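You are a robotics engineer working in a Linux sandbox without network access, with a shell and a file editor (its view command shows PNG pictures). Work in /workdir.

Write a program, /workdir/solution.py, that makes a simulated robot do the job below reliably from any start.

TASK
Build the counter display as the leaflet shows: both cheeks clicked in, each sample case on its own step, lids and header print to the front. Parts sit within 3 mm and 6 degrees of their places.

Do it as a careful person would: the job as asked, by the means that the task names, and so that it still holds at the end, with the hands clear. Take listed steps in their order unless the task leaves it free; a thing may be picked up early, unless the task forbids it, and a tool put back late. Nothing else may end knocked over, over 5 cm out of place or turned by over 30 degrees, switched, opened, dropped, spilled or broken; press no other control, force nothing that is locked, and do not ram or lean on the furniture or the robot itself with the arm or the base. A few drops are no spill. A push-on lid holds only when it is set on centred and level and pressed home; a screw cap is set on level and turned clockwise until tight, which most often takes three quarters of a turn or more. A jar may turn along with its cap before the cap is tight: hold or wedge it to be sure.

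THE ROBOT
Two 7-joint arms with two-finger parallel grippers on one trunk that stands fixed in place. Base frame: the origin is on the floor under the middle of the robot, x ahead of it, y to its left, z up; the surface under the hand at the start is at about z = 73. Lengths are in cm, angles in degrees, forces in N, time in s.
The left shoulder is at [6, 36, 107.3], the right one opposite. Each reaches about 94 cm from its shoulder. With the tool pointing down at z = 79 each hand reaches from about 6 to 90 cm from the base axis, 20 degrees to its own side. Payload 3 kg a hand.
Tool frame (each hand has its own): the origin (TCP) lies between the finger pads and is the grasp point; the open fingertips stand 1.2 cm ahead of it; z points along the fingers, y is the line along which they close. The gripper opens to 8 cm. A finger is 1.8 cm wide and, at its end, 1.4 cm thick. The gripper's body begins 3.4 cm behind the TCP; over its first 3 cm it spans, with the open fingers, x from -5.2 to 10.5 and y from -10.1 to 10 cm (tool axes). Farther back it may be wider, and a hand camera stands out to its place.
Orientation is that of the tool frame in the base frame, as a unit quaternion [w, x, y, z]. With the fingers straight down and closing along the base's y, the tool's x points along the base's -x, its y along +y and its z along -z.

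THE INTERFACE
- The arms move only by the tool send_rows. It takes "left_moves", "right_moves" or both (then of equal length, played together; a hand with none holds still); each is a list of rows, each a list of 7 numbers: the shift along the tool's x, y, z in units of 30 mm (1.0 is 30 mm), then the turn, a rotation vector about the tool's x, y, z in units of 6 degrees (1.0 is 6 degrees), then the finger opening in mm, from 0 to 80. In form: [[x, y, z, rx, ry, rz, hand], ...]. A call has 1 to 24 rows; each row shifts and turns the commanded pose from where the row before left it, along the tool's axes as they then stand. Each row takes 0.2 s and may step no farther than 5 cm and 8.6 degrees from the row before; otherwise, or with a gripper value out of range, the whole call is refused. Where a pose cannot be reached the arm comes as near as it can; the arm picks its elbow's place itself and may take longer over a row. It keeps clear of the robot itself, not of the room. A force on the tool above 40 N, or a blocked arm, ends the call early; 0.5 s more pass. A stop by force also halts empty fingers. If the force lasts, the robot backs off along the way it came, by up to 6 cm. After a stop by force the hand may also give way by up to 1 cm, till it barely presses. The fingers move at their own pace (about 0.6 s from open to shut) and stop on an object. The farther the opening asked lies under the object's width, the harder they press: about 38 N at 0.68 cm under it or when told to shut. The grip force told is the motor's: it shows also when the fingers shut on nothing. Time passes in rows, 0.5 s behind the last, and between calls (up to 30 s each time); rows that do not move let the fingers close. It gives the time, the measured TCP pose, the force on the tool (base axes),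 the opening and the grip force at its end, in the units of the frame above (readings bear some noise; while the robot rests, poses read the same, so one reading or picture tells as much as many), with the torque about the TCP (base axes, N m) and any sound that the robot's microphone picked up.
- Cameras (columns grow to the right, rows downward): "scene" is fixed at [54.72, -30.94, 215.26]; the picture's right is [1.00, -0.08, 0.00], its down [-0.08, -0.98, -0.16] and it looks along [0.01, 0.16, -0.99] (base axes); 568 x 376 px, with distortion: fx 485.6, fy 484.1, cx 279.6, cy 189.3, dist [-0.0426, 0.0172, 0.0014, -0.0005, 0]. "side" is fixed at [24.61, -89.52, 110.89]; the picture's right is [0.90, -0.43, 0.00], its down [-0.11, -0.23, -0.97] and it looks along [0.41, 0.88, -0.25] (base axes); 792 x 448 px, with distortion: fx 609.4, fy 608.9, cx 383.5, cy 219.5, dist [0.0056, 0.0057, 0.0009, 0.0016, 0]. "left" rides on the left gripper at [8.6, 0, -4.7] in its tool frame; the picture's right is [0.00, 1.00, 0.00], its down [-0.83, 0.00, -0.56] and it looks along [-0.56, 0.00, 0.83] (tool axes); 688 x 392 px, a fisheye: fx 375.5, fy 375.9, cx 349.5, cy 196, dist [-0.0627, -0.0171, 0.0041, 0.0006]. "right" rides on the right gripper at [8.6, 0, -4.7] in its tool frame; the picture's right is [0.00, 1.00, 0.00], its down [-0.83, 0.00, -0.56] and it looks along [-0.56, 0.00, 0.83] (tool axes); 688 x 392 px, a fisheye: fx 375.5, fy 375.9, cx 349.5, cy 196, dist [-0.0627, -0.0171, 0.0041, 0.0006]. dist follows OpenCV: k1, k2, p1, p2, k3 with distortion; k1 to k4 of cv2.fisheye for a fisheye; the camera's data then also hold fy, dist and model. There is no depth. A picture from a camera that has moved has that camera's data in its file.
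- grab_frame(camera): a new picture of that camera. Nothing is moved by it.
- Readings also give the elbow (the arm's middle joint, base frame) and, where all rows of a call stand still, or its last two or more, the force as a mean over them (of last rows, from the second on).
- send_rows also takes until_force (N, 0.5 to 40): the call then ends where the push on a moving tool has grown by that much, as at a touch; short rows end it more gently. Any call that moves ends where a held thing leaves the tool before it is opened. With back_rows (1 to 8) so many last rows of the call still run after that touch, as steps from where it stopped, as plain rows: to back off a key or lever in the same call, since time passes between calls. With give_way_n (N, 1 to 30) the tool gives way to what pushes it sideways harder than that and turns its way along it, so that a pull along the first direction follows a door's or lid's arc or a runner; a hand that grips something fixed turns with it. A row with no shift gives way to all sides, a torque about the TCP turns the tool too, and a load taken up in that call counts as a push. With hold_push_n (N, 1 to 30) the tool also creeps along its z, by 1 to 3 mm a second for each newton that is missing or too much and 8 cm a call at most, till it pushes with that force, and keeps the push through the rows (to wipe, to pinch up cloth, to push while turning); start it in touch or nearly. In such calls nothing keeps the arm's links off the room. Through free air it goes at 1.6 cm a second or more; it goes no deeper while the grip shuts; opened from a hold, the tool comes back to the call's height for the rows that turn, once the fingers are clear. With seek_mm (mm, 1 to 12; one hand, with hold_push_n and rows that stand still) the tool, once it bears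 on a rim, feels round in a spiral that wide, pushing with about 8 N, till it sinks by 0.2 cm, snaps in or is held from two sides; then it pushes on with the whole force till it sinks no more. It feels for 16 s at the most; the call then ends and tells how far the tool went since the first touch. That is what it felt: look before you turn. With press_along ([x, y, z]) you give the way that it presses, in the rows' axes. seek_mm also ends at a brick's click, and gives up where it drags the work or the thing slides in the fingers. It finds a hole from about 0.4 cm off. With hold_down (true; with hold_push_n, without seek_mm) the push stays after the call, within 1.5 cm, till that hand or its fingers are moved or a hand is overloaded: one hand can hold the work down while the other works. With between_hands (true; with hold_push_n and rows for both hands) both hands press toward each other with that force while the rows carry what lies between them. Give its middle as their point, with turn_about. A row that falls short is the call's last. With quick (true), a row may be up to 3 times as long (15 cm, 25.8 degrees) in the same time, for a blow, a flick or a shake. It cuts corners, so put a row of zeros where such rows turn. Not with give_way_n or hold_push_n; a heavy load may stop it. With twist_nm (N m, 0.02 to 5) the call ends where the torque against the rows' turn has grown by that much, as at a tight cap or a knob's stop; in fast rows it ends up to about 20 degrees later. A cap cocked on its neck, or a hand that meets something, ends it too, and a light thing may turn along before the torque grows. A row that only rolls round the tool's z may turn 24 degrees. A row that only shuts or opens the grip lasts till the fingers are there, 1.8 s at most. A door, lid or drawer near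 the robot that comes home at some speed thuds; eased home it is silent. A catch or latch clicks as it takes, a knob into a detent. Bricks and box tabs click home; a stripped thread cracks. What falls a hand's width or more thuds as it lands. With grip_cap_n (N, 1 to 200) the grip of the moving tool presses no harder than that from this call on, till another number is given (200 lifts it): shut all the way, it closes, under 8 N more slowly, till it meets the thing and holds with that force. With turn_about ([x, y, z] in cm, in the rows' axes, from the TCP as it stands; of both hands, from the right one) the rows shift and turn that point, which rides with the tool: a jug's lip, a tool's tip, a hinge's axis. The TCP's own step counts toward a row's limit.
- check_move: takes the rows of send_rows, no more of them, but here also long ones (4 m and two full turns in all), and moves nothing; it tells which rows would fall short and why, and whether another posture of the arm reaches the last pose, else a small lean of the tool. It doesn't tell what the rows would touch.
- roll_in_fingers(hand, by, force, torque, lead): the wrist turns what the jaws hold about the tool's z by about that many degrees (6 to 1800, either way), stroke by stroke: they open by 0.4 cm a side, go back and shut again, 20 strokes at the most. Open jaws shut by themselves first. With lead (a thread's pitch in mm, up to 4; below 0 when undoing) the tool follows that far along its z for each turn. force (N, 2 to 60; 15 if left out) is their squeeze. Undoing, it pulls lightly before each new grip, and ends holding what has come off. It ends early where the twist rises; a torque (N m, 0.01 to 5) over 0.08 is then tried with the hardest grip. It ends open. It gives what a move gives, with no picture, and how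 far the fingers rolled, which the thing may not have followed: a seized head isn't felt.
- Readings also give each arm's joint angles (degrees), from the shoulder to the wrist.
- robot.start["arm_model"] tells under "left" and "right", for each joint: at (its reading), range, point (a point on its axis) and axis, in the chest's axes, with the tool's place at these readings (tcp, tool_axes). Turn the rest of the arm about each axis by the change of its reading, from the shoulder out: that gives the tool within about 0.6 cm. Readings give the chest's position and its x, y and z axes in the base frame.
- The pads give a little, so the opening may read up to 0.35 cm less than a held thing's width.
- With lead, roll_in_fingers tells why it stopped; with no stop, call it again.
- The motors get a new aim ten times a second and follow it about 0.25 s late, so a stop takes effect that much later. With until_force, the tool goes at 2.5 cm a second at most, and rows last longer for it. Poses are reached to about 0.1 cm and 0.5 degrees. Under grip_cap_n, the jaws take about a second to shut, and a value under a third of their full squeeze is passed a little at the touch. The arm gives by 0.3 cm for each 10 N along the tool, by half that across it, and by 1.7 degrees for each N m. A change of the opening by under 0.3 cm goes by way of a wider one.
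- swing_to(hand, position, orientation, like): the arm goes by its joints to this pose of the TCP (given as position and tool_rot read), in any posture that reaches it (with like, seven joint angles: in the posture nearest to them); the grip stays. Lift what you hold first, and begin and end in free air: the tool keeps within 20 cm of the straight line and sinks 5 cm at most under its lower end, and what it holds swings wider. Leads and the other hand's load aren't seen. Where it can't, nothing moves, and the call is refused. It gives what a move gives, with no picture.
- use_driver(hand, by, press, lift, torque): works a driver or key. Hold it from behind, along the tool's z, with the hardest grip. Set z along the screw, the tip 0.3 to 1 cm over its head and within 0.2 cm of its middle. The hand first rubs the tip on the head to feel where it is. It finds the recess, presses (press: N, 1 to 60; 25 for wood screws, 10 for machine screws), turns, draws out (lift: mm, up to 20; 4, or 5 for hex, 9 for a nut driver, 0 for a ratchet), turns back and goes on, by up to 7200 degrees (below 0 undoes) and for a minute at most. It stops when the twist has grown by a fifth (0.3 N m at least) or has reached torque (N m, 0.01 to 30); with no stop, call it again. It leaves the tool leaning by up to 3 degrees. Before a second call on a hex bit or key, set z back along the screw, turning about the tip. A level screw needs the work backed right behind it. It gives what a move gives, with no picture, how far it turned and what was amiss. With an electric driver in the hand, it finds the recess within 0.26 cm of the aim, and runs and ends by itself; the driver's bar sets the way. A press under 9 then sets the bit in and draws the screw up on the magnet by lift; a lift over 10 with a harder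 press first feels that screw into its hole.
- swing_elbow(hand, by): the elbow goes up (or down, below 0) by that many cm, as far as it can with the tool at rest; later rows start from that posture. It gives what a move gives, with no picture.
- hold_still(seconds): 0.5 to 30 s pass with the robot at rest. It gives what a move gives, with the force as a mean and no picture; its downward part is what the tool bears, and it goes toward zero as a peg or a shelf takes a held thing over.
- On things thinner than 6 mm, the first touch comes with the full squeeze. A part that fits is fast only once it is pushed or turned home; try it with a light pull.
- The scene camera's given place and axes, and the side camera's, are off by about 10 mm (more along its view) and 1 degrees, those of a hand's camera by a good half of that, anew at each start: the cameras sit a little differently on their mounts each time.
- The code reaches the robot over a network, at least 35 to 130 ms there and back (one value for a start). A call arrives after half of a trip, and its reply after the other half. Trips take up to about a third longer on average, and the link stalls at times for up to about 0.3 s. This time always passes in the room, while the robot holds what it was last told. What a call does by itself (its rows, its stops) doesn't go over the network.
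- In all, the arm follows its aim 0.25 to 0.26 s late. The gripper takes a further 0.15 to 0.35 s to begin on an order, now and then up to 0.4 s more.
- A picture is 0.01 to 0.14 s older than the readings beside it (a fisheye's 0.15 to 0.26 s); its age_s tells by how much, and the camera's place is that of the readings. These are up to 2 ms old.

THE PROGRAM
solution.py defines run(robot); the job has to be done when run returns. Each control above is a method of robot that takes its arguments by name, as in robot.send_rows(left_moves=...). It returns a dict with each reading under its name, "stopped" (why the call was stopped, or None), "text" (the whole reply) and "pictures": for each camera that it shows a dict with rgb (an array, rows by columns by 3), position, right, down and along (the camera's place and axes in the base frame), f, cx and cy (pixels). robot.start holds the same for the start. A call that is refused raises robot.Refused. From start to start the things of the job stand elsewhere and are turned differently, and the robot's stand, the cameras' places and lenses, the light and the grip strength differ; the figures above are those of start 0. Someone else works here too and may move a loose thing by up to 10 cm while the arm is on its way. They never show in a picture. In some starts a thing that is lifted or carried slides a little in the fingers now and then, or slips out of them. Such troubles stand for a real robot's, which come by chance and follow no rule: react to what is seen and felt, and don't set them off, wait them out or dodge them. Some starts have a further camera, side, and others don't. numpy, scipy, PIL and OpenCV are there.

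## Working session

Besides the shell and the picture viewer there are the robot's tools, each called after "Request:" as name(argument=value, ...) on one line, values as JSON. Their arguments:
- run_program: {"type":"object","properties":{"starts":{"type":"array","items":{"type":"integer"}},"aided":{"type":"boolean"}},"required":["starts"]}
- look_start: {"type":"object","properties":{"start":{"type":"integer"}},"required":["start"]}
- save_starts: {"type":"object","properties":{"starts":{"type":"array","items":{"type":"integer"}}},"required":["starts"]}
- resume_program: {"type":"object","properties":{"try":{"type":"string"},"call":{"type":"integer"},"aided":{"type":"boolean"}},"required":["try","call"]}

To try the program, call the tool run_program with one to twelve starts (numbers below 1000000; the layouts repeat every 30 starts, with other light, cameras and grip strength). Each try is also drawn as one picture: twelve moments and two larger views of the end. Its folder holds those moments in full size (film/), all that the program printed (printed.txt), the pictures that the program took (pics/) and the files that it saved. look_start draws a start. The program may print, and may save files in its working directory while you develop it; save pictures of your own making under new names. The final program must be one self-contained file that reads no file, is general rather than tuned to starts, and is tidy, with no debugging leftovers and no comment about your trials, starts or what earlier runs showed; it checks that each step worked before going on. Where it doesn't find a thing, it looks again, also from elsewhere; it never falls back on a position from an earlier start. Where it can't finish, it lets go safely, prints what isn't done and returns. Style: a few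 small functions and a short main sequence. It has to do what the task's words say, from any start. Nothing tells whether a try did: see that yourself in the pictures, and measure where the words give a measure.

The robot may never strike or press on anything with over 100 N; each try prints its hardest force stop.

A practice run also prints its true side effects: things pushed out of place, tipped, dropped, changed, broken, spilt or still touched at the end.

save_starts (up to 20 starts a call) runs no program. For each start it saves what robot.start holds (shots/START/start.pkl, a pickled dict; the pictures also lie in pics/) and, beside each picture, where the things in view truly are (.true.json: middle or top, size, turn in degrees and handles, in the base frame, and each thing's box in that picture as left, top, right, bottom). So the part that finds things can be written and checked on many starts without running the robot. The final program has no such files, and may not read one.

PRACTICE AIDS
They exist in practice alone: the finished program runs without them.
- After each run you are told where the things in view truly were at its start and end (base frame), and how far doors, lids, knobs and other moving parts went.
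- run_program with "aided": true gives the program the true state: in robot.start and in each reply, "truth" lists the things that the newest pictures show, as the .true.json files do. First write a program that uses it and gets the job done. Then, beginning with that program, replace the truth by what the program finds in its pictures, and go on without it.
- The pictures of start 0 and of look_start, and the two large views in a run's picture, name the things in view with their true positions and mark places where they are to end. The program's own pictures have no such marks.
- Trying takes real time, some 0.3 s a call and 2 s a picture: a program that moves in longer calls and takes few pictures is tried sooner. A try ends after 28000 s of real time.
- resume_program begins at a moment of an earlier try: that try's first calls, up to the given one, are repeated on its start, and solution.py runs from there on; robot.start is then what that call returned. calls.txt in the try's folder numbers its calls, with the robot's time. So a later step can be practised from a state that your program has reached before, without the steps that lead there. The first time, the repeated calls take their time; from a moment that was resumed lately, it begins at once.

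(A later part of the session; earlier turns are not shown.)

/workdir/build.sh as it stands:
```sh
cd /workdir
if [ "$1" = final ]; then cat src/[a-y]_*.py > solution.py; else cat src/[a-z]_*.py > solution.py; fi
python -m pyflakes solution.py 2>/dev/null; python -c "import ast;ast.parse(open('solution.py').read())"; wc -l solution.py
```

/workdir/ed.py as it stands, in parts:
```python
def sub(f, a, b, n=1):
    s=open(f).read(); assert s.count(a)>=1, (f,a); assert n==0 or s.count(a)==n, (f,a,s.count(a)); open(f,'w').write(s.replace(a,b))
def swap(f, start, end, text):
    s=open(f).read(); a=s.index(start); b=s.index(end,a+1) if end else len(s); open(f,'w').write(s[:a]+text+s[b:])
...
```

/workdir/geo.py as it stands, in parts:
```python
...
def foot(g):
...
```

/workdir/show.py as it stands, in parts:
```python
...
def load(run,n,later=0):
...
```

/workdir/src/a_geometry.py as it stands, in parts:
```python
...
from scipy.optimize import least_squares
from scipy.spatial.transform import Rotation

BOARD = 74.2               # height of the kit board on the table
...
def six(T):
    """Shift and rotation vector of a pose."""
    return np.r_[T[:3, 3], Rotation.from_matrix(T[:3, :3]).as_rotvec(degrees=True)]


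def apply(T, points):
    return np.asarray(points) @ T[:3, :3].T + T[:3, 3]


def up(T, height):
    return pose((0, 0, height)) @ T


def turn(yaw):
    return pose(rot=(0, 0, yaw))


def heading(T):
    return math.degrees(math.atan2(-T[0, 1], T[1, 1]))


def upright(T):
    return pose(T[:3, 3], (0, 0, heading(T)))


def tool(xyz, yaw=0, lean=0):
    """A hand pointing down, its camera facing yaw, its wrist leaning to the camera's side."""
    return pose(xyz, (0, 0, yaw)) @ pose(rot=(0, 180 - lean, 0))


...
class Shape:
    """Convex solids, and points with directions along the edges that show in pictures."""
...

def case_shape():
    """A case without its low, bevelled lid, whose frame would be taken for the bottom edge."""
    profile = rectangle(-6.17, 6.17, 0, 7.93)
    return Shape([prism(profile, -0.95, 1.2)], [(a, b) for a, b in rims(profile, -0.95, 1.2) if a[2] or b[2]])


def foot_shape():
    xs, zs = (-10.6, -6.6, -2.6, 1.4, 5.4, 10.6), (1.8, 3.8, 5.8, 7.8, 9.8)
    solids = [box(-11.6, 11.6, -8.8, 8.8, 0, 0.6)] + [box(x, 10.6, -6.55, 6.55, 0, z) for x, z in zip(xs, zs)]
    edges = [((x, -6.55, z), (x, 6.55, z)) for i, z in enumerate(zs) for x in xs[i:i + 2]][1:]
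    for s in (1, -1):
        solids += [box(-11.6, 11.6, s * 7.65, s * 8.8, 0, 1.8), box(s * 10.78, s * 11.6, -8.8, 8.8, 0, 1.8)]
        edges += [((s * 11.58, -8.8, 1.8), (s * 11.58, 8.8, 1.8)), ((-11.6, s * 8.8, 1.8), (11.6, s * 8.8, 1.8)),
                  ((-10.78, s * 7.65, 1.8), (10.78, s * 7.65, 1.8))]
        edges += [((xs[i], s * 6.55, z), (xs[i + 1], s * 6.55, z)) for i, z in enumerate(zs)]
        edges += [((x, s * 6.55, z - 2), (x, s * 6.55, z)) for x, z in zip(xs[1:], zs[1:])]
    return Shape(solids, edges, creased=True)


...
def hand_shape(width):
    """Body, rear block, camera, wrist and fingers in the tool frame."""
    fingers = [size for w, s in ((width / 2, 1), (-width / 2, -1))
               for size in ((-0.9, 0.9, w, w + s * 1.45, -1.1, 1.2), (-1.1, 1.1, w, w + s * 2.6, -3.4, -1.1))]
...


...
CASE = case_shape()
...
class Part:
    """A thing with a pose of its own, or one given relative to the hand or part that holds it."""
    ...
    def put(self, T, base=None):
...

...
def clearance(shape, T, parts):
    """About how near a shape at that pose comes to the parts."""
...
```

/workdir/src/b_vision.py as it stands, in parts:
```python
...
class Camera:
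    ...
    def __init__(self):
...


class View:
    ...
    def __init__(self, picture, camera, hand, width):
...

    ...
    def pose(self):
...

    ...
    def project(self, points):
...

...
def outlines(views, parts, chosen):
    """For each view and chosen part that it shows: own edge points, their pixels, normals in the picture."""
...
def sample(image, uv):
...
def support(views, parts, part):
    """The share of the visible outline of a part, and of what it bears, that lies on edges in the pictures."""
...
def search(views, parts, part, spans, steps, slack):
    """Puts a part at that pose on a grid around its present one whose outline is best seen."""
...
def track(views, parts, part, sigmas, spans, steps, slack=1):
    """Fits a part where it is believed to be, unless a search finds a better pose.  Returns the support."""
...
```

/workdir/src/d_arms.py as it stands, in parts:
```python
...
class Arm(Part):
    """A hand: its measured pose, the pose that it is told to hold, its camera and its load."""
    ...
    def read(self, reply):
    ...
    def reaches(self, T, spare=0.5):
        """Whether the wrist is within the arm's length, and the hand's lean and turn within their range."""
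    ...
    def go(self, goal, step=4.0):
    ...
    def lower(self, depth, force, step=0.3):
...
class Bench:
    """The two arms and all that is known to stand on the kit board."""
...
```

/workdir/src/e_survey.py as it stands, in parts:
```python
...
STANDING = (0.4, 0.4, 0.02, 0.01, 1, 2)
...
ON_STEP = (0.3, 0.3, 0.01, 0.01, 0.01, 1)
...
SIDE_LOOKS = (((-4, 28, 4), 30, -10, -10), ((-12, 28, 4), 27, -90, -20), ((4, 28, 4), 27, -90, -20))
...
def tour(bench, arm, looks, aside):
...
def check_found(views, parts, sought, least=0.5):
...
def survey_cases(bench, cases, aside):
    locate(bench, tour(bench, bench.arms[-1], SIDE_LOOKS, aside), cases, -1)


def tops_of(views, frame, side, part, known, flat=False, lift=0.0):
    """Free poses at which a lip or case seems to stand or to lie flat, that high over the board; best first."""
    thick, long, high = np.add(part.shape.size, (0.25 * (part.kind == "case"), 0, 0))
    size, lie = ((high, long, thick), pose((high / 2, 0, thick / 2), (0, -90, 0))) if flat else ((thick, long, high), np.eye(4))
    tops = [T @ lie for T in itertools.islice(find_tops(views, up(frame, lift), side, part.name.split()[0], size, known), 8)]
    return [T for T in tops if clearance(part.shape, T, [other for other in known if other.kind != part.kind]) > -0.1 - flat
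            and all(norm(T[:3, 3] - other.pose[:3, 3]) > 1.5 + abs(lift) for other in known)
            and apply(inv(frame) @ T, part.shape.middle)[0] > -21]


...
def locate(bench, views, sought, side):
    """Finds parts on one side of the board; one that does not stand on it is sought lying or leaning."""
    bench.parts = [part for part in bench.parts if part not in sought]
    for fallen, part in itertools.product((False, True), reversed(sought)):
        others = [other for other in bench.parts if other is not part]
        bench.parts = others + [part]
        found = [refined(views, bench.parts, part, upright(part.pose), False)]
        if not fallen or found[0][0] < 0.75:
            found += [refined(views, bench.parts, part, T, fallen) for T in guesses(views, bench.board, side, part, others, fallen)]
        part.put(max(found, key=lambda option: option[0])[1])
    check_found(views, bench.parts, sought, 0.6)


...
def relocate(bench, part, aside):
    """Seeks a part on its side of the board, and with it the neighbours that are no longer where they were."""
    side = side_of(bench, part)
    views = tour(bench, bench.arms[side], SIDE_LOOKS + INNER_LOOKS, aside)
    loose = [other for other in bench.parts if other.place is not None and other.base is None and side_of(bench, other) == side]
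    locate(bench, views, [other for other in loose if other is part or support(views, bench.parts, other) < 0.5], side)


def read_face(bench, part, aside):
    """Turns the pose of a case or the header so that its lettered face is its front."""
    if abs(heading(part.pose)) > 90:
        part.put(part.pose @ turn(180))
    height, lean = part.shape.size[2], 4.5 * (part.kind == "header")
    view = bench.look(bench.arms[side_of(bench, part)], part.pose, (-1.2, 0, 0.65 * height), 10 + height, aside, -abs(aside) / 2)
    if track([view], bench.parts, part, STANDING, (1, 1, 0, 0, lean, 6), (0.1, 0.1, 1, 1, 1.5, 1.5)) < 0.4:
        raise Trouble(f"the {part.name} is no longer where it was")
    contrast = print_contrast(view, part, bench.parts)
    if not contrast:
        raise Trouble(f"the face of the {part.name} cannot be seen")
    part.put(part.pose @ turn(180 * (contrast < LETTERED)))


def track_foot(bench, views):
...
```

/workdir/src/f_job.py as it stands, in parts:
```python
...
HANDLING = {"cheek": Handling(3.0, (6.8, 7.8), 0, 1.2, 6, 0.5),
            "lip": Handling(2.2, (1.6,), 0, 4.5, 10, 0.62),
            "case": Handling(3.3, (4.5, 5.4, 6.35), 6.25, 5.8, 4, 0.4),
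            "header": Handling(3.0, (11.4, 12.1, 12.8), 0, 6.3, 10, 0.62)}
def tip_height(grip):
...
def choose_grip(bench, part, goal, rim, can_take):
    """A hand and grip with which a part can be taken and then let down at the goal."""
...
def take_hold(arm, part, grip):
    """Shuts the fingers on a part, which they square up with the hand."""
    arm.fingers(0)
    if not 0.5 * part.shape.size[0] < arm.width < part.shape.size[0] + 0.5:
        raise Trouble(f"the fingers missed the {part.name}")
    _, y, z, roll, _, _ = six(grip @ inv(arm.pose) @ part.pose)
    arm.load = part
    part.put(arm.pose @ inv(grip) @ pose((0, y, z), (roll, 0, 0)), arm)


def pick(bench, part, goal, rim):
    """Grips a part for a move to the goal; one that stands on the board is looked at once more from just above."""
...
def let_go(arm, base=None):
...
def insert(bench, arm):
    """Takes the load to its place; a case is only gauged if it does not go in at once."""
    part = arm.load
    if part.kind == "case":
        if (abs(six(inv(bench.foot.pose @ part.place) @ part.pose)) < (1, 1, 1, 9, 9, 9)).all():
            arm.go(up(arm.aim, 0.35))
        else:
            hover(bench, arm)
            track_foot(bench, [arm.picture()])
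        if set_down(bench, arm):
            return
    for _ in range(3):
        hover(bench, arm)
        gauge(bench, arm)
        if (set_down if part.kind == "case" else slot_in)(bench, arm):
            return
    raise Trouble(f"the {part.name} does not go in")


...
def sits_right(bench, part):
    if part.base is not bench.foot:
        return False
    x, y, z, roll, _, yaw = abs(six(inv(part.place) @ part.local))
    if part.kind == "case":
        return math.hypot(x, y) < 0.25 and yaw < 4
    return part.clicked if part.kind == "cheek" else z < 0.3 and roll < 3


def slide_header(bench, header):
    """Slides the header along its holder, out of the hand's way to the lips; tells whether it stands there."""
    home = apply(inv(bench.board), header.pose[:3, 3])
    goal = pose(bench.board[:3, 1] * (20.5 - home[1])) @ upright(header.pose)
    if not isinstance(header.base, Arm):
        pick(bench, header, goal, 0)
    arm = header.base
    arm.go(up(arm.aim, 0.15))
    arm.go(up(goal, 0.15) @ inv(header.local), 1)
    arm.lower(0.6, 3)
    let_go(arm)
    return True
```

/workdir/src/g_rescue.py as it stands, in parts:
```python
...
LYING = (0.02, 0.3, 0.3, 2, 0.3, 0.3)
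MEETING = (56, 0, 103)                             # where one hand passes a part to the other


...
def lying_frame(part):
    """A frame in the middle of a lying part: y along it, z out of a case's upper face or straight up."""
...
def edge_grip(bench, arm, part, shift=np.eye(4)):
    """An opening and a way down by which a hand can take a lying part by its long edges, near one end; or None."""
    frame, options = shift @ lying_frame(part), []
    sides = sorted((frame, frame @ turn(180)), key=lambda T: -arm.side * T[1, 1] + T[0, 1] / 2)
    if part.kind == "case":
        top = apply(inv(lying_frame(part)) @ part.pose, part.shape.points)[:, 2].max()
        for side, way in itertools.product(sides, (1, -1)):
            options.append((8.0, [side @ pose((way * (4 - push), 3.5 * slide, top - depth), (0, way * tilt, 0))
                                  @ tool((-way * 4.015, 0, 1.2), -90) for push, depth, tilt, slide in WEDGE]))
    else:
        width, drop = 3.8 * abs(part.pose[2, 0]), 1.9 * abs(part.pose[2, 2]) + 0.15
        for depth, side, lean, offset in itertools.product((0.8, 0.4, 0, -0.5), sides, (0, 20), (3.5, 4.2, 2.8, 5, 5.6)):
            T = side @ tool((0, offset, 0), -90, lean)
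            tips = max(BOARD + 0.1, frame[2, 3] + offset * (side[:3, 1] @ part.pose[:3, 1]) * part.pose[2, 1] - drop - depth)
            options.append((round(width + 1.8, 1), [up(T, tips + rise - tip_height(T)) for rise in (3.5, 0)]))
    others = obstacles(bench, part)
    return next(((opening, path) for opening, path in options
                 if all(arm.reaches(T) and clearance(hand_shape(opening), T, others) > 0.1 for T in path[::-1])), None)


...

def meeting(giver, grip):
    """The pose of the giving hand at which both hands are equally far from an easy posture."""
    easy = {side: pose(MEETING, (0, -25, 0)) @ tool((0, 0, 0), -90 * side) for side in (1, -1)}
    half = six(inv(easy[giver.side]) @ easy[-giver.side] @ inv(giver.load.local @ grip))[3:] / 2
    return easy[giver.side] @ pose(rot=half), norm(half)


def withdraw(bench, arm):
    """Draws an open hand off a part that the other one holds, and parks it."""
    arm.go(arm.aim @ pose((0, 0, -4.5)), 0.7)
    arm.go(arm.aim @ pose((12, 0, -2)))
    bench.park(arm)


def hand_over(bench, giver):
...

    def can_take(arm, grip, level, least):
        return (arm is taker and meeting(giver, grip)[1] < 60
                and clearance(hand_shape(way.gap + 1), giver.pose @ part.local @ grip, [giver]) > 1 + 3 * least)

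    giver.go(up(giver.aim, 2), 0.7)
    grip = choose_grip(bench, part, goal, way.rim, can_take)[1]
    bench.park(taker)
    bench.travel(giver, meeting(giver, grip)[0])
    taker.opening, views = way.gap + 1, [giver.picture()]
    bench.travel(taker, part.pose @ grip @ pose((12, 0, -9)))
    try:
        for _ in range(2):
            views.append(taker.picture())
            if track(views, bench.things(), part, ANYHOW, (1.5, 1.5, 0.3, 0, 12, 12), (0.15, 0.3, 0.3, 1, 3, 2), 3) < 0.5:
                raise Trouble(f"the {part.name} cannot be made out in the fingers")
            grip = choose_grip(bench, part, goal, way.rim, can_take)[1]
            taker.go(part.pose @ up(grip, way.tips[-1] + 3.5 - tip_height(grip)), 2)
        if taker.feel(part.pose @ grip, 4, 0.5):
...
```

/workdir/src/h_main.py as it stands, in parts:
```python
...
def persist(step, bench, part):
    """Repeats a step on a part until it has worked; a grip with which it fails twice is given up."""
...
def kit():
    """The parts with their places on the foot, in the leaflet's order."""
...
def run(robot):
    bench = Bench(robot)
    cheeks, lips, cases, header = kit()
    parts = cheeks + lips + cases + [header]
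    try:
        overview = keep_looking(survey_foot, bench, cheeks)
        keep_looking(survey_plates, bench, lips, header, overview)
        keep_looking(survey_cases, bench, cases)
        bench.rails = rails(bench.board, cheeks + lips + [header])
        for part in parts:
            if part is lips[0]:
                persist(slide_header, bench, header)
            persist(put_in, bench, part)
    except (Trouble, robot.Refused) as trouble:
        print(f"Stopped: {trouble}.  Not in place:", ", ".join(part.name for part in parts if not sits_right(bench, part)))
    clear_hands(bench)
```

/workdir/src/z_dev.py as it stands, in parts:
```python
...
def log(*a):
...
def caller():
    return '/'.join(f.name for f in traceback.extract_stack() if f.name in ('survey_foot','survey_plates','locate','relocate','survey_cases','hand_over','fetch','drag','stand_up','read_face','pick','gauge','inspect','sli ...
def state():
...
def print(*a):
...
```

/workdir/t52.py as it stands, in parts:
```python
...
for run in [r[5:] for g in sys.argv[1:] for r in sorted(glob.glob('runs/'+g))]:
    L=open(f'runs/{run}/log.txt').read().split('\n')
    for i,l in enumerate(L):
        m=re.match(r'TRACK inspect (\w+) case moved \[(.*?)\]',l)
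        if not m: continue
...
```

View /workdir/v/a.png

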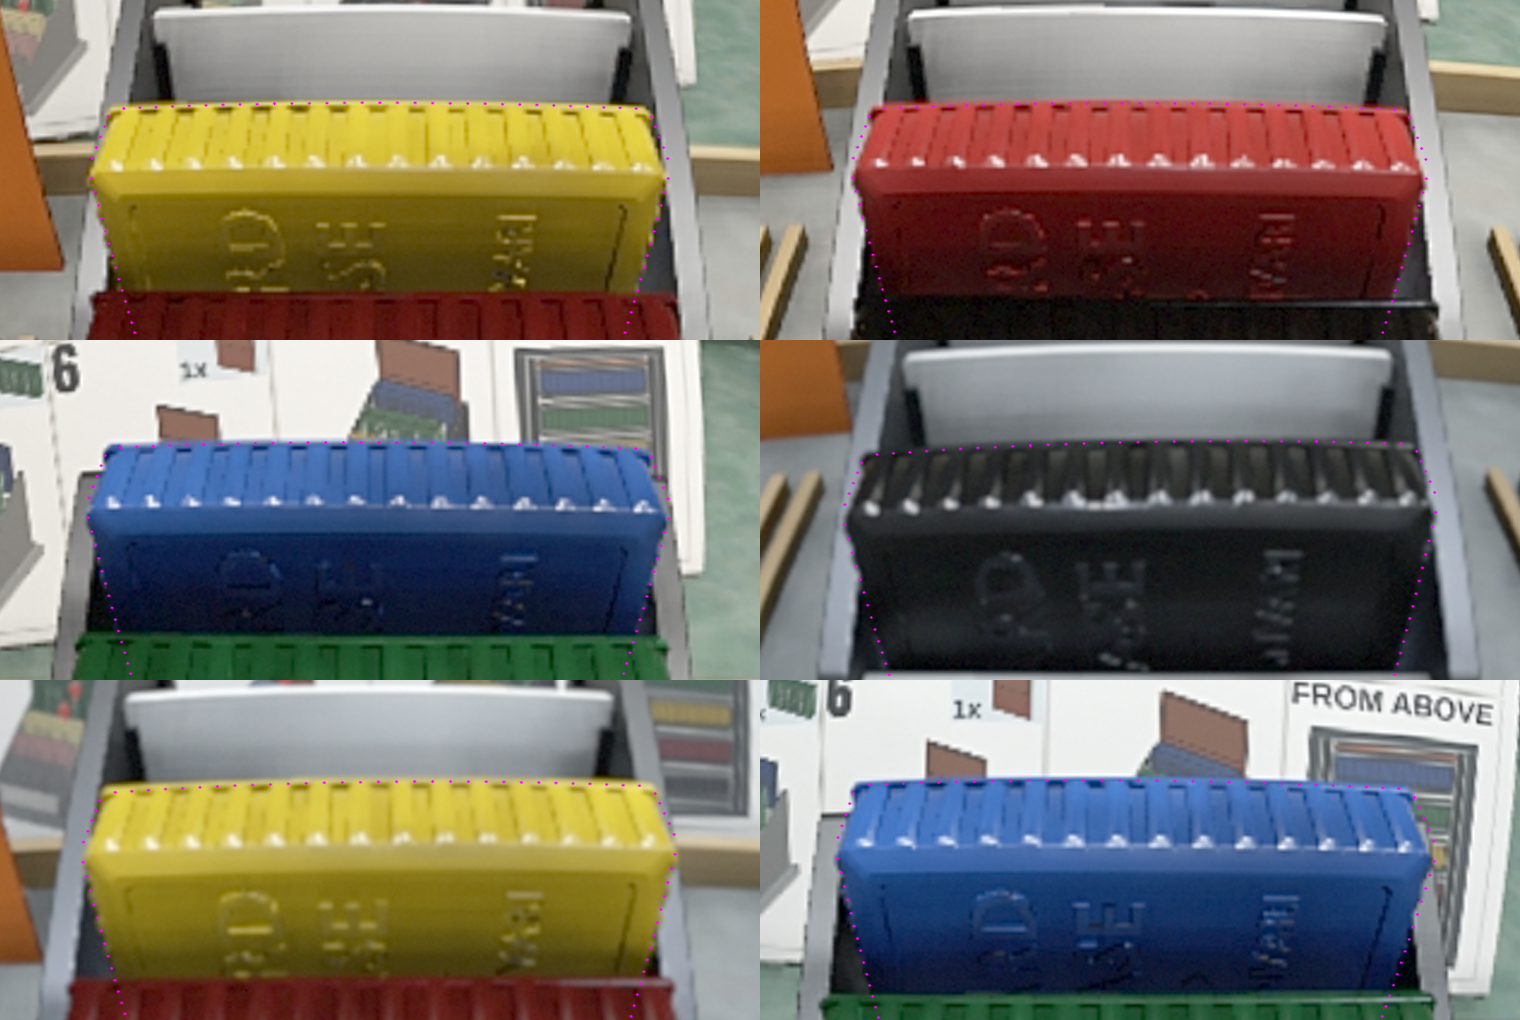

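```bash
cd /workdir; cat > t54.py <<'E'
# mean edge profile (in cm, outward) per model edge at the true pose
from show import *
R=collections.defaultdict(list)
for run in [r[5:] for r in sorted(glob.glob('runs/023*'))]:
    L=open(f'runs/{run}/log.txt').read().split('\n')
    for i,l in enumerate(L):
        if not (l.startswith('TRACK') and ' case moved' in l): continue
        tag,name=l.split()[1:3]
        if name=='black' or tag not in('inspect','read_face','pick'): continue
        n=int([x for x in L[:i] if x.startswith('pic ')][-1].split()[1])
        for k,m in ([('top',n-1),('front',n)] if tag=='inspect' else [(tag,n)]):
            v,P,A=load(run,m); p=[q for q in P if q.name==name+' case'][0]
            t=[t for t in v.truth if name+' sample' in t['name']]
            if not t or t[0]['tilt']>1: continue
            t=t[0]; p.put(pose(np.array(t['centre'])-(0,0,4),(0,0,t['yaw']+90)))
            if abs(t['yaw']+90)%360>90 and abs(t['yaw']+90)%360<270: k+='R'
            for _,_,pts,uv,nr in outlines([v],P,[p]):
                for q,u,nn in zip(pts,uv,nr):
                    if abs(abs(q[1])-6.17)<1e-3 and q[2]<7.92: key,d=('vert %.2f z%d'%(q[0],q[2]//3)),(0,np.sign(q[1]),0)
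                    elif abs(abs(q[1])-6.17)<1e-3: key,d='end',(0,np.sign(q[1]),0)
                    else: key,d='long %.2f'%q[0],((0,0,1) if k[:4] in('fron','read') else (np.sign(q[0]),0,0))
                    s=np.arange(-.5,.51,.025); line=v.project(apply(p.pose,q+s[:,None]*np.array(d)))
                    c=sample(v.rgb,line[None])[0]; g=norm(c[2:]-c[:-2],axis=1)
                    if g.max()>4: R[k,key].append(s[1:-1][g.argmax()])
for k in sorted(R): 
    if len(R[k])>25: print(k,len(R[k]),np.percentile(R[k],[15,35,50,65,85]))
E
python t54.py
```

```text
('front', 'end') 460 [-0.15 -0.07  0.03  0.18  0.4 ]
('front', 'long 1.20') 1426 [-0.05  0.    0.05  0.08  0.13]
('front', 'vert -0.95 z1') 437 [0.03 0.18 0.33 0.4  0.48]
('front', 'vert -0.95 z2') 460 [-0.02  0.03  0.05  0.13  0.3 ]
('pick', 'end') 157 [-0.47 -0.42 -0.27 -0.2  -0.13]
('pick', 'long -0.95') 1199 [0.1  0.18 0.18 0.2  0.23]
('pick', 'long 1.20') 1198 [-0.22  0.    0.05  0.05  0.08]
('pick', 'vert -0.95 z0') 255 [-0.35 -0.05  0.    0.05  0.13]
('pick', 'vert -0.95 z1') 303 [-0.42 -0.27 -0.12  0.    0.1 ]
('pick', 'vert -0.95 z2') 196 [-0.42 -0.35 -0.25 -0.17  0.02]
('pick', 'vert 1.20 z0') 254 [-0.23  0.    0.06  0.13  0.23]
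('pick', 'vert 1.20 z1') 304 [-0.32 -0.05  0.    0.08  0.39]
('pick', 'vert 1.20 z2') 195 [-0.4  -0.3  -0.2  -0.07  0.  ]
('pickR', 'long -0.95') 93 [0.08 0.13 0.13 0.15 0.18]
('pickR', 'long 1.20') 93 [-0.22 -0.07  0.    0.03  0.08]
('read_face', 'end') 390 [-0.17 -0.15 -0.12 -0.1  -0.02]
('read_face', 'long 1.20') 1209 [0.   0.05 0.08 0.08 0.1 ]
('read_face', 'vert -0.95 z0') 511 [-0.05 -0.02  0.    0.03  0.05]
('read_face', 'vert -0.95 z1') 624 [-0.05 -0.02  0.    0.03  0.05]
('read_face', 'vert -0.95 z2') 390 [-0.05 -0.02 -0.02  0.    0.03]
('read_faceR', 'end') 30 [-0.15 -0.12 -0.12 -0.12 -0.1 ]
('read_faceR', 'long -0.95') 93 [0.03 0.08 0.1  0.1  0.13]
('read_faceR', 'vert 1.20 z0') 42 [-0.34 -0.12 -0.02  0.    0.03]
('read_faceR', 'vert 1.20 z1') 48 [-0.12 -0.05 -0.02 -0.02  0.  ]
('read_faceR', 'vert 1.20 z2') 30 [-0.1  -0.02  0.    0.    0.  ]
('top', 'end') 230 [-0.47 -0.45 -0.25 -0.2  -0.15]
('top', 'long -0.95') 1425 [0.15 0.23 0.28 0.33 0.45]
('top', 'long 1.20') 1425 [-0.02  0.1   0.28  0.35  0.45]
('top', 'vert -0.95 z0') 87 [0.03 0.08 0.13 0.15 0.23]
('top', 'vert -0.95 z1') 314 [-0.3   0.08  0.2   0.3   0.4 ]
('top', 'vert -0.95 z2') 220 [-0.45 -0.35 -0.25 -0.05  0.2 ]
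('top', 'vert 1.20 z0') 33 [0.02 0.05 0.1  0.12 0.18]
('top', 'vert 1.20 z1') 256 [0.05 0.15 0.23 0.3  0.4 ]
('top', 'vert 1.20 z2') 220 [-0.3  -0.08  0.13  0.3   0.43]
```

```bash
cd /workdir; cat > t55.py <<'E'
# replay of case tracking (023 runs) with other case shapes
import sys,os; os.environ['OMP_NUM_THREADS']='1'
from show import *
import show,re,multiprocessing as mp
from scipy.spatial import ConvexHull
def mk(L=6.17,H=7.99,c=0.25,xb=1.25,xf=-0.95,xl=-1.22,inset=0.45,gap=0.4):
    def ring(x,L,z0,z1,c): return [(x,s*y,z) for s,o in((1,1),(-1,-1)) for y,z in ((L,z0),(L,z1-c),(L-c,z1))[::o]]
    rings=[ring(xb,L,0,H,c),ring(xf,L,0,H,c),ring(xl,L-inset,inset,H-inset,c/3)]
    edges=[e for r in rings for e in zip(r,r[1:])]+list(zip(*rings[:2]))[1:-1]
    eq=np.unique(ConvexHull(np.concatenate(rings)).equations.round(6),axis=0)*(1,1,1,-1)
    s=Shape([eq],edges,gap); return s
class Bn: pass
items=[]
for run in [r[5:] for r in sorted(glob.glob('runs/023*')+glob.glob('runs/024*'))]:
    L=open(f'runs/{run}/log.txt').read().split('\n')
    for i,l in enumerate(L):
        m=re.match(r'TRACK (inspect|read_face|pick) (\w+ case) moved',l)
        if m: items.append((run,int([x for x in L[:i] if x.startswith('pic ')][-1].split()[1]),m[1],m[2]))
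def err(p,vs):
    t=[t for v in vs for t in v.truth if (p.name.split()[0]+' sample' if p.kind=='case' else 'foot') in t['name']]
    return (apply(p.pose,(0,0,4))-t[-1]['centre'])[:2] if t else np.full(2,np.nan)
def one(a):
    (run,n,tag,name),kw=a; kw=dict(kw); mode=kw.pop('mode',2); sg=kw.pop('sg',ON_STEP)
    sh=CASE if kw.pop('old',0) else mk(**kw)
    v,P,A=load(run,n)
    for q in P:
        if q.kind=='case': q.shape=sh
    p=[q for q in P if q.name==name][0]; t=[t for t in v.truth if name.split()[0]+' sample' in t['name']]
    if t and abs((heading(p.pose)-t[0]['yaw']-90+180)%360-180)>90: p.local=p.local@turn(180)
    if tag=='read_face': s=track([v],P,p,STANDING,(1,1,0,0,0,6),(.1,.1,1,1,1,1.5)); return (*err(p,[v]),s)
    if tag=='pick': s=track([v],P,p,(0.2,0.02,0.01,0.01,0.2,1),(0.6,0,0,0,0,2),(0.05,1,1,1,0.5,1)); return (*err(p,[v]),s)
    v0=load(run,n-1)[0]; b=Bn(); b.foot=P[0]; th=P+list(A.values()); b.things=lambda:th; v0.camera=v.camera
    track_foot(b,[v0,v]); s=track([v0,v][-mode:],th,p,sg,(0.6,0.5,0,0,0,4),(0.1,0.1,1,1,1,1)); return (*err(p,[v0,v]),s)
def ev(tags=('inspect',),show=0,**kw):
    with mp.Pool(os.cpu_count()) as pool:
        for tag in tags:
            I=[i for i in items if i[2]==tag]; R=np.array(pool.map(one,[(i,kw) for i in I]))
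            print(tag,kw,len(R),'mean',np.nanmean(R,0),'sd',np.nanstd(R[:,:2],0).round(3).tolist(),'max',np.nanmax(abs(R[:,:2]),0),'sup',np.sort(R[:,2])[:3],flush=True)
            if show: [print('   ',i,r) for i,r in zip(I,R) if norm(r[:2])>show]
if __name__=='__main__':
    print(os.cpu_count()); T=('inspect','read_face','pick'); ev(T,old=1); ev(T,show=.15); ev(mode=1)
E
time python t55.py
```

```text
2
inspect {'old': 1} 58 mean [-0.04 -0.01  0.62] sd [0.076, 0.059] max [0.26 0.15] sup [0.43 0.43 0.46]
read_face {'old': 1} 53 mean [0.03 0.01 0.79] sd [0.028, 0.038] max [0.11 0.1 ] sup [0.61 0.65 0.69]
pick {'old': 1} 53 mean [-0.01  0.01  0.6 ] sd [0.063, 0.037] max [0.26 0.09] sup [0.43 0.44 0.47]
inspect {} 58 mean [-0.01  0.    0.79] sd [0.041, 0.046] max [0.15 0.11] sup [0.5  0.61 0.61]
    ('023_start84', 59, 'inspect', 'black case') [ 0.15 -0.04  0.62]
read_face {} 53 mean [-0.02 -0.    0.81] sd [0.034, 0.037] max [0.21 0.13] sup [0.57 0.62 0.65]
    ('023_start74', 71, 'read_face', 'yellow case') [-0.21 -0.13  0.57]
pick {} 53 mean [-0.01  0.01  0.77] sd [0.024, 0.037] max [0.07 0.1 ] sup [0.5  0.62 0.62]
inspect {'mode': 1} 58 mean [-0.04  0.01  0.75] sd [0.05, 0.044] max [0.15 0.1 ] sup [0.63 0.65 0.66]
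real	4m38.894s
user	8m22.956s
sys	0m7.500s
```

```bash
cd /workdir; cat > t56.py <<'E'
import glob,re,collections,numpy as np
for f in sorted(glob.glob('runs/02[0-9]*/log.txt')):
    g=None; out=[]
    for l in open(f):
        if l.startswith('GRIP'): g=l.split(); gl=l
        m=re.match(r'TRACK gauge (.*) moved \[(.*?)\].* sup (\S+)',l)
        if m and m[1]!='foot' and 'case' not in m[1]:
            v=np.array(m[2].split(),float); off=float(re.search(r'\[(.*?)\]',gl)[1].split()[1])
            if abs(v[2])>.4 or abs(v[3])>2.5 or abs(v[1])>.4 or float(m[3])<.6: out.append(f"{m[1].split()[-1]} off{off:.1f} l{g[g.index('lean')+1]} y{v[1]:.1f} z{v[2]:.1f} r{v[3]:.0f} s{m[3]}")
    print(f.split('/')[1],' | '.join(out))
E
python t56.py; grep -h 'GRIP white' runs/02[23]*/log.txt | sed -E 's/cpu.*//; s/ +/ /g' | awk '{print $4,$6,$7,$NF}' | sed 's/-0\. /0. /' | sort | uniq -c | sort -rn | head -12; grep -m3 'GRIP white' runs/023_start89/log.txt
```

```text
020_start14 
020_start23 
020_start29 
020_start7 
021_start25 
021_start4 
022_start32 
022_start33 
022_start37 
022_start42 
022_start44 
022_start45 
022_start48 
022_start49 
022_start50 
022_start53 
022_start56 
022_start57 
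023_start66 
023_start67 
023_start69 
023_start72 
023_start74 
023_start77 
023_start80 
023_start81 
023_start84 
023_start86 
023_start87 
023_start89 
     54 left 0. 2.8] 0
     48 left 2.5 2.8] 0
      8 left 0. 2.94] 10
      5 right 0. 2.8] 0
      4 left 0. 2.99] 15
      2 right 0. -2.5 10
      2 left 1.25 3.04] 20
GRIP white lip left [0.  2.5 2.8] tips 1.60 lean 0 cpu 0.2
GRIP white lip left [0.  2.5 2.8] tips 1.60 lean 0 cpu 0.2
GRIP white lip left [0.  0.  2.8] tips 1.60 lean 0 cpu 0.1
```

```bash
cd /workdir; sed -i "s/TRACK gauge (/TRACK \\\\S*gauge (/" t56.py; python t56.py; for r in 023_start66 023_start69 023_start84 023_start89; do grep -E 'GRIP white' runs/$r/log.txt | head -5 | sed -E 's/cpu.*//; s/ +/ /g' | awk '{printf "%s %s l%s | ", $4,$6,$NF}'; echo; done
```

```text
020_start14 lip off2.5 l0 y-1.4 z-1.7 r-1 s0.37 | lip off2.5 l0 y-1.6 z-1.8 r-2 s0.40 | lip off2.5 l0 y-1.2 z-1.6 r-0 s0.42
020_start23 cheek off0.3 l15 y0.0 z-0.0 r-0 s0.59
020_start29 
020_start7 
021_start25 
021_start4 
022_start32 
022_start33 
022_start37 lip off2.5 l0 y0.4 z-1.1 r7 s0.86
022_start42 
022_start44 lip off0.0 l0 y-0.0 z0.4 r0 s0.82
022_start45 
022_start48 lip off2.5 l0 y0.5 z-1.4 r6 s0.84
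022_start49 
022_start50 header off5.4 l65 y0.3 z-1.5 r0 s0.83
022_start53 
022_start56 
022_start57 
023_start66 
023_start67 
023_start69 
023_start72 
023_start74 cheek off0.3 l15 y0.5 z-0.1 r-1 s0.74
023_start77 lip off2.5 l0 y0.1 z-1.2 r2 s0.84
023_start80 
023_start81 
023_start84 
023_start86 
023_start87 
023_start89 lip off2.5 l0 y-1.3 z-2.3 r-1 s0.36 | lip off2.5 l0 y-1.4 z-2.4 r0 s0.46
left 2.5 l0 | left 2.5 l0 | left 0. l0 | left 0. l0 | left 1.25 l20 | 
left 2.5 l0 | left 2.5 l0 | left 0. l0 | left 0. l0 | left 0. l0 | 
left 2.5 l0 | left 2.5 l0 | left 0. l0 | left 0. l0 | left 0. l0 | 
left 2.5 l0 | left 2.5 l0 | left 0. l0 | left 0. l0 | left 0. l0 | 
```

```bash
cd /workdir; mkdir -p old/src023; cp src/* old/src023/; cat ed.py; cat > e1.py <<'E'
from ed import *
swap(A,'def case_shape():','def foot_shape():','''def case_shape():
    """A case with cut corners and a bevelled lid; without bottom edges, for which the lid's frame would be taken."""
    rings = [[(x, side * y, z) for side in (1, -1) for y, z in ((half, low), (half, top - cut), (half - cut, top))[::side]]
             for x, half, low, top, cut in ((1.25, 6.17, 0, 7.99, 0.25), (-0.95, 6.17, 0, 7.99, 0.25), (-1.22, 5.72, 0.45, 7.54, 0.08))]
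    planes = np.unique(ConvexHull(np.vstack(rings)).equations.round(6), axis=0) * (1, 1, 1, -1)
    return Shape([planes], [edge for ring in rings for edge in zip(ring, ring[1:])] + list(zip(*rings[:2]))[1:-1])


''')
sub(A,'from scipy.spatial.transform','from scipy.spatial import ConvexHull\nfrom scipy.spatial.transform')
sub(E,'np.add(part.shape.size, (0.25 * (part.kind == "case"), 0, 0))','part.shape.size')
sub(G,'''        top = apply(inv(lying_frame(part)) @ part.pose, part.shape.points)[:, 2].max()
''','''        top = 1.2 if part.pose[2, 0] > 0 else 0.95          # the upper edge of its sides, on which the lid stands
''')
sub(F,'(4.5, 5.4, 6.35), 6.25,','(4.5, 5.4, 6.35), 6.3,')
sub(F,'math.hypot(x, y) < 0.25 and','math.hypot(x, y) < 0.17 and')
swap(F,'def slide_header(',None,'''def make_room(bench, plate):
    """Slides the header inward along its holder, or a lip outward, so that a hand gets at the lip's middle."""
    y = apply(inv(bench.board), plate.pose[:3, 3])[1]
    goal = pose(bench.board[:3, 1] * ({"header": 20.5, "lip": 30.6}[plate.kind] - y)) @ upright(plate.pose)
    if not isinstance(plate.base, Arm):
        pick(bench, plate, goal, 0)
    arm = plate.base
    arm.go(up(arm.aim, 0.15))
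    arm.go(up(goal, 0.15) @ inv(plate.local), 1)
    arm.lower(0.6, 3)
    let_go(arm)
    plate.origin = plate.pose
    return True
''') if 0 else None
s=open(F).read(); i=s.index('def slide_header(')
open(F,'w').write(s[:i]+'''def make_room(bench, plate):
    """Slides the header inward along its holder, or a lip outward, so that a hand gets at the lip's middle."""
    y = apply(inv(bench.board), plate.pose[:3, 3])[1]
    goal = pose(bench.board[:3, 1] * ({"header": 20.5, "lip": 30.6}[plate.kind] - y)) @ upright(plate.pose)
    if not isinstance(plate.base, Arm):
        pick(bench, plate, goal, 0)
    arm = plate.base
    arm.go(up(arm.aim, 0.15))
    arm.go(up(goal, 0.15) @ inv(plate.local), 1)
    arm.lower(0.6, 3)
    let_go(arm)
    plate.origin = plate.pose
    return True
''')
sub(H,'''                persist(slide_header, bench, header)
''','''                for plate in [header] + [lip for lip in lips if abs(lip.pose[0, 3] - header.pose[0, 3]) < 11]:
                    persist(make_room, bench, plate)
''')
sub(Z,"'slide_header'","'make_room'")
E
python e1.py; cat > t57.py <<'E'
from show import *
v,P,A=load('023_start89',86); lip=[p for p in P if p.base is A['left']][0]
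class R:
    pass
def mkarm(name,side,T):
    a=Arm.__new__(Arm); Part.__init__(a,name,hand_shape(3.7),T); a.side=side; a.aim=T; a.load=None; return a
g=mkarm('left',1,A['left'].pose); t=mkarm('right',-1,A['right'].pose); lip.put(lip.pose,g); g.load=lip
print('lip in hand',six(lip.local)); print('giver',six(g.pose), g.pose[:3,:3])
for yaw,off in ((90,-2.5),(-90,-2.5)):
    T=tool((0,off,0),yaw,10); grip=up(T,1.6-tip_height(T)); M,half=meeting(g,grip)
    X=M@lip.local@grip; print(yaw,'half',half,'taker',X[:3,3],'z',X[:3,2],'x',X[:3,0],'heading',heading(X),t.reaches(X),t.reaches(X@pose((12,0,-9)),-3), 'giver z',M[:3,2],heading(M))
E
python t57.py; cat stage.sh x3.py
```

```text
def sub(f, a, b, n=1):
    s=open(f).read(); assert s.count(a)>=1, (f,a); assert n==0 or s.count(a)==n, (f,a,s.count(a)); open(f,'w').write(s.replace(a,b))
def swap(f, start, end, text):
    s=open(f).read(); a=s.index(start); b=s.index(end,a+1) if end else len(s); open(f,'w').write(s[:a]+text+s[b:])
A,B,C,D,E,F,G,H,Z=['src/'+n+'.py' for n in 'a_geometry b_vision c_find d_arms e_survey f_job g_rescue h_main z_dev'.split()]
lip in hand [ -3.46   1.89   0.64  67.19  67.35 -70.49]
giver [  56.36   -0.08  103.24 -121.74 -111.97   24.75] [[ 0.07  0.93 -0.36]
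 [ 1.   -0.09 -0.04]
 [-0.07 -0.36 -0.93]]
90 half 46.5635496516213 taker [ 54.33  -5.86 103.03] z [ 0.94  0.09 -0.32] x [ 0.09 -1.    0.01] heading 96.56164805645254 True False giver z [-0.36 -0.03 -0.93] -95.39733746145082
-90 half 86.33645403966341 taker [54.26  0.89 97.23] z [ 0.58 -0.76 -0.29] x [ 0.37 -0.07  0.93] heading 131.79767513054674 True True giver z [ 0.69  0.68 -0.24] -137.31912588128958
cd /workdir; cat src/[a-z]_*.py x3.py > solution.py; echo "$1" >> solution.py; python -m pyflakes solution.py 2>/dev/null; python -c "import ast;ast.parse(open('solution.py').read())"

# staged drops
_hover = hover
def hover(bench, arm):
    part = arm.load
    rng = D.setdefault('rng', np.random.default_rng(int(abs(arm.robot.start['right_position'][0] * 100 + arm.robot.start['left_position'][1] * 1000)) + SEED))
    if not getattr(part, 'staged', 0):
        part.staged = 1
        if rng.random() < CHANCE.get(part.kind, 0):
            arm.go(up(arm.aim, rng.uniform(4, 7)), 2)
            T = pose((rng.uniform(-1.5, 1.5), rng.uniform(-4, 3), 0)) @ arm.aim @ pose(rot=(rng.choice((-1, 1)) * rng.uniform(*TILT), 0, rng.uniform(-10, 10)))
            while bench.room(arm, T) < 0.3 and T[2, 3] < 105: T = up(T, 0.5)
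            arm.go(T, 2); log('STAGED', part.name, six(inv(bench.board) @ part.pose))
            arm.fingers(5); arm.go(up(arm.aim, 8)); arm.fingers(0)
    _hover(bench, arm)
PATIENCE = 2
```

```bash
cd /workdir; ls shots | head -3; cat > t58.py <<'E'
# hand-over feasibility for lying parts
from show import *
class Rb: start=pickle.load(open('shots/0/start.pkl','rb'))
def test(run,n,name,side,flip,yaw,slope,mx):
    global MEETING; MEETING=(mx,0,103)
    b=Bench(Rb); v,P,A=load(run,n); b.foot=P[0]; b.board=P[0].pose; b.parts=[p for p in P if p.base is P[0] or p is P[0]]
    k=kit(); part=[p for p in k[1][::-1]+k[2][::-1] if p.name==name][0]
    T=b.board@pose((0,28*side,1.3),(0,0,yaw))@pose(rot=(0,slope,0))@pose((0,0,-part.shape.size[2]/2))
    part.put(T@(part.flip(2) if flip else np.eye(4))); b.parts.append(part); g=b.arms[side]; t=b.arms[-side]
    op,path=edge_grip(b,g,part); g.local=g.aim=path[-1]; g.shape=hand_shape(3.7 if part.kind=='lip' else 8); part.put(part.pose,g); g.load=part
    if part.kind=="lip" and (inv(part.local)[1,3]*g.side<0): part.local=part.local@part.flip(2)
    way,goal=HANDLING[part.kind],b.foot.pose@part.place
    def can_take(arm,grip,level,least):
        return (arm is t and meeting(g,grip)[1]<60 and clearance(hand_shape(way.gap+1),g.pose@part.local@grip,[g])>1+3*least)
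    try: grip=choose_grip(b,part,goal,way.rim,can_take)[1]
    except Trouble: return 'none'
    M,h=meeting(g,grip); X=M@part.local@grip
    return f"h{h:.0f} o{grip[1,3]:.1f} z{X[:3,2].round(1)} g{g.reaches(M):d} t{t.reaches(X):d} a{t.reaches(X@pose((12,0,-9)),-3):d}"
for name,side in(('white lip',1),('blue case',-1)):
  for run,n in(('023_start89',85),):
    for slope in (90,-90,70,-70):
      for flip in (0,1):
        if 'case' in name and abs(slope)<90: continue
        print(name,slope,flip,[test(run,n,name,side,flip,0,slope,mx) for mx in (56,61)])
E
python t58.py
```

```text
0
1
10
white lip 90 0 ['none', 'none']
white lip 90 1 ['none', 'none']
white lip -90 0 ['none', 'none']
white lip -90 1 ['none', 'none']
white lip 70 0 ['none', 'none']
white lip 70 1 ['none', 'none']
white lip -70 0 ['none', 'none']
white lip -70 1 ['none', 'none']
blue case 90 0 ['h45 o5.4 z[-0.3  0.  -0.9] g1 t1 a1', 'h45 o5.4 z[-0.3  0.  -0.9] g1 t1 a1']
blue case 90 1 ['none', 'none']
blue case -90 0 ['h45 o2.5 z[ 0.9 -0.  -0.3] g1 t1 a0', 'h45 o2.5 z[ 0.9 -0.  -0.3] g1 t1 a0']
blue case -90 1 ['h45 o-2.5 z[ 0.9 -0.  -0.3] g1 t1 a0', 'h45 o-2.5 z[ 0.9 -0.  -0.3] g1 t1 a0']
```

```bash
cd /workdir; cat > e2.py <<'E'
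from ed import *
sub(G,'(0, 20), (3.5, 4.2, 2.8, 5, 5.6)):','(0, 20), (5, 4.2, 5.6, 3.5)):')
sub(G,'''    if part.kind == "case":
        top = 1.2''','''    if part.kind == "case":
        sides.sort(key=lambda T: -arm.side * np.sign(T[:3, 1] @ frame[:3, 1]))
        top = 1.2''')
swap(G,'def meeting(','def withdraw(','''def meeting(giver, taker, grip):
    """A pose of the giving hand at which both hands are equally far from an easy posture; None if there is none."""
    easy = {side: pose(rot=(0, -25, 0)) @ tool((0, 0, 0), -90 * side) for side in (1, -1)}
    half = six(inv(easy[giver.side]) @ easy[taker.side] @ inv(giver.load.local @ grip))[3:] / 2
    for x, y in itertools.product((56, 60), (0, 5, 10)):
        T = pose((x, giver.side * y, 103)) @ easy[giver.side] @ pose(rot=half)
        taking = T @ giver.load.local @ grip
        if norm(half) < 60 and giver.reaches(T) and taker.reaches(taking) and taker.reaches(taking @ APPROACH):
            return T
    return None


''')
sub(G,'''MEETING = (56, 0, 103)                             # where one hand passes a part to the other
''','''APPROACH = pose((12, 0, -9))                       # from where a hand comes to take a part from the other one
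''')
sub(G,'''        return (arm is taker and meeting(giver, grip)[1] < 60
''','''        return (arm is taker and meeting(giver, taker, grip) is not None
''')
sub(G,'meeting(giver, grip)[0])','meeting(giver, taker, grip))')
sub(G,'part.pose @ grip @ pose((12, 0, -9)))','part.pose @ grip @ APPROACH)')
sub(E,'''        part.put(max(found, key=lambda option: option[0])[1])
    check_found(views, bench.parts, sought, 0.6)
''','''        part.put(max(found, key=lambda option: option[0])[1])
''')
sub(E,'''    locate(bench, tour(bench, bench.arms[-1], SIDE_LOOKS, aside), cases, -1)
''','''    views = tour(bench, bench.arms[-1], SIDE_LOOKS, aside)
    locate(bench, views, cases, -1)
    check_found(views, bench.parts, cases, 0.6)
''')
sub(E,'''support(views, bench.parts, other) < 0.5], side)
''','''support(views, bench.parts, other) < 0.5], side)
    check_found(views, bench.parts, [part], 0.6)
''')
E
python e2.py; cat > t58.py <<'E'
# hand-over feasibility for lying parts
from show import *
class Rb: start=pickle.load(open('shots/0/start.pkl','rb'))
def test(fx,fy,idx,side,flip,yaw,slope):
    b=Bench(Rb); b.foot.local=pose((fx,fy,BOARD)); b.board=b.foot.pose
    k=kit(); order=k[0]+k[1]+k[2]; part=order[idx]
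    for p in order[:idx]: p.put(b.foot.pose@p.place,b.foot); b.parts.append(p)
    T=b.board@pose((0,28*side,1.25 if side<0 else .15 if abs(slope)==90 else .9),(0,0,yaw))@pose(rot=(0,slope,0))@pose((0,0,-part.shape.size[2]/2))
    part.put(T@(part.flip(2) if flip else np.eye(4))); b.parts.append(part); g=b.arms[side]; t=b.arms[-side]
    e=edge_grip(b,g,part)
    if not e: return 'nogrip'
    op,path=e; g.local=g.aim=path[-1]; g.shape=hand_shape(3.7 if part.kind=='lip' else 8); part.put(part.pose,g); g.load=part
    if part.kind=="lip" and (inv(part.local)[1,3]*g.side<0): part.local=part.local@part.flip(2)
    way,goal=HANDLING[part.kind],b.foot.pose@part.place
    def can_take(arm,grip,level,least):
        return (arm is t and meeting(g,t,grip) is not None and clearance(hand_shape(way.gap+1),g.pose@part.local@grip,[g])>1+3*least)
    try: grip=choose_grip(b,part,goal,way.rim,can_take)[1]
    except Trouble: return 'none'
    M=meeting(g,t,grip)
    return f"{M[0,3]:.0f},{M[1,3]:.0f} o{grip[1,3]:.1f} l{math.degrees(math.acos(min(1,-grip[2,2]))):.0f}"
for idxs,side,slopes in(((2,6),1,(90,-90,70,-70)),((7,11),-1,(90,-90))):
    for slope in slopes:
      for flip in (0,1)[:1+(side<0)]:
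        print(side,slope,flip,[test(fx,fy,idx,side,flip,0,slope) for idx in idxs for fx,fy in ((52.8,0),(72.8,-9.5),(67.8,5.5))])
E
python t58.py
```

```text
1 90 0 ['56,0 o-3.5 l0', '56,0 o-3.5 l0', '56,0 o-3.5 l0', '56,0 o-3.5 l0', '56,0 o-3.5 l0', '56,0 o-3.5 l0']
1 -90 0 ['56,5 o-3.5 l0', '56,5 o-3.5 l0', '56,5 o-3.5 l0', '56,5 o-3.5 l0', '56,5 o-3.5 l0', '56,5 o-3.5 l0']
1 70 0 ['56,0 o-3.5 l0', '56,0 o-3.5 l0', '56,0 o-3.5 l0', '56,0 o-3.5 l10', '56,0 o-3.5 l10', '56,0 o-3.5 l10']
1 -70 0 ['56,0 o-3.5 l0', '56,0 o-3.5 l0', '56,0 o-3.5 l0', '56,0 o-3.5 l10', '56,0 o-3.5 l10', '56,0 o-3.5 l10']
-1 90 0 ['56,0 o5.4 l0', '56,0 o5.4 l5', '56,0 o5.4 l5', '56,0 o5.4 l0', '56,0 o5.4 l40', '56,0 o5.4 l5']
-1 90 1 ['56,-5 o2.5 l0', '56,-5 o2.5 l0', '56,-5 o2.5 l0', '56,-5 o2.5 l0', '56,-10 o5.4 l40', '56,-5 o2.5 l0']
-1 -90 0 ['56,-5 o2.5 l0', '56,-5 o2.5 l0', '56,-5 o2.5 l0', '56,-5 o2.5 l0', '56,-10 o5.4 l40', '56,-5 o2.5 l0']
-1 -90 1 ['56,0 o5.4 l0', '56,0 o5.4 l5', '56,0 o5.4 l5', '56,0 o5.4 l0', '56,0 o5.4 l40', '56,0 o5.4 l5']
```

```bash
cd /workdir; sh build.sh
```

```text
1562 solution.py
```

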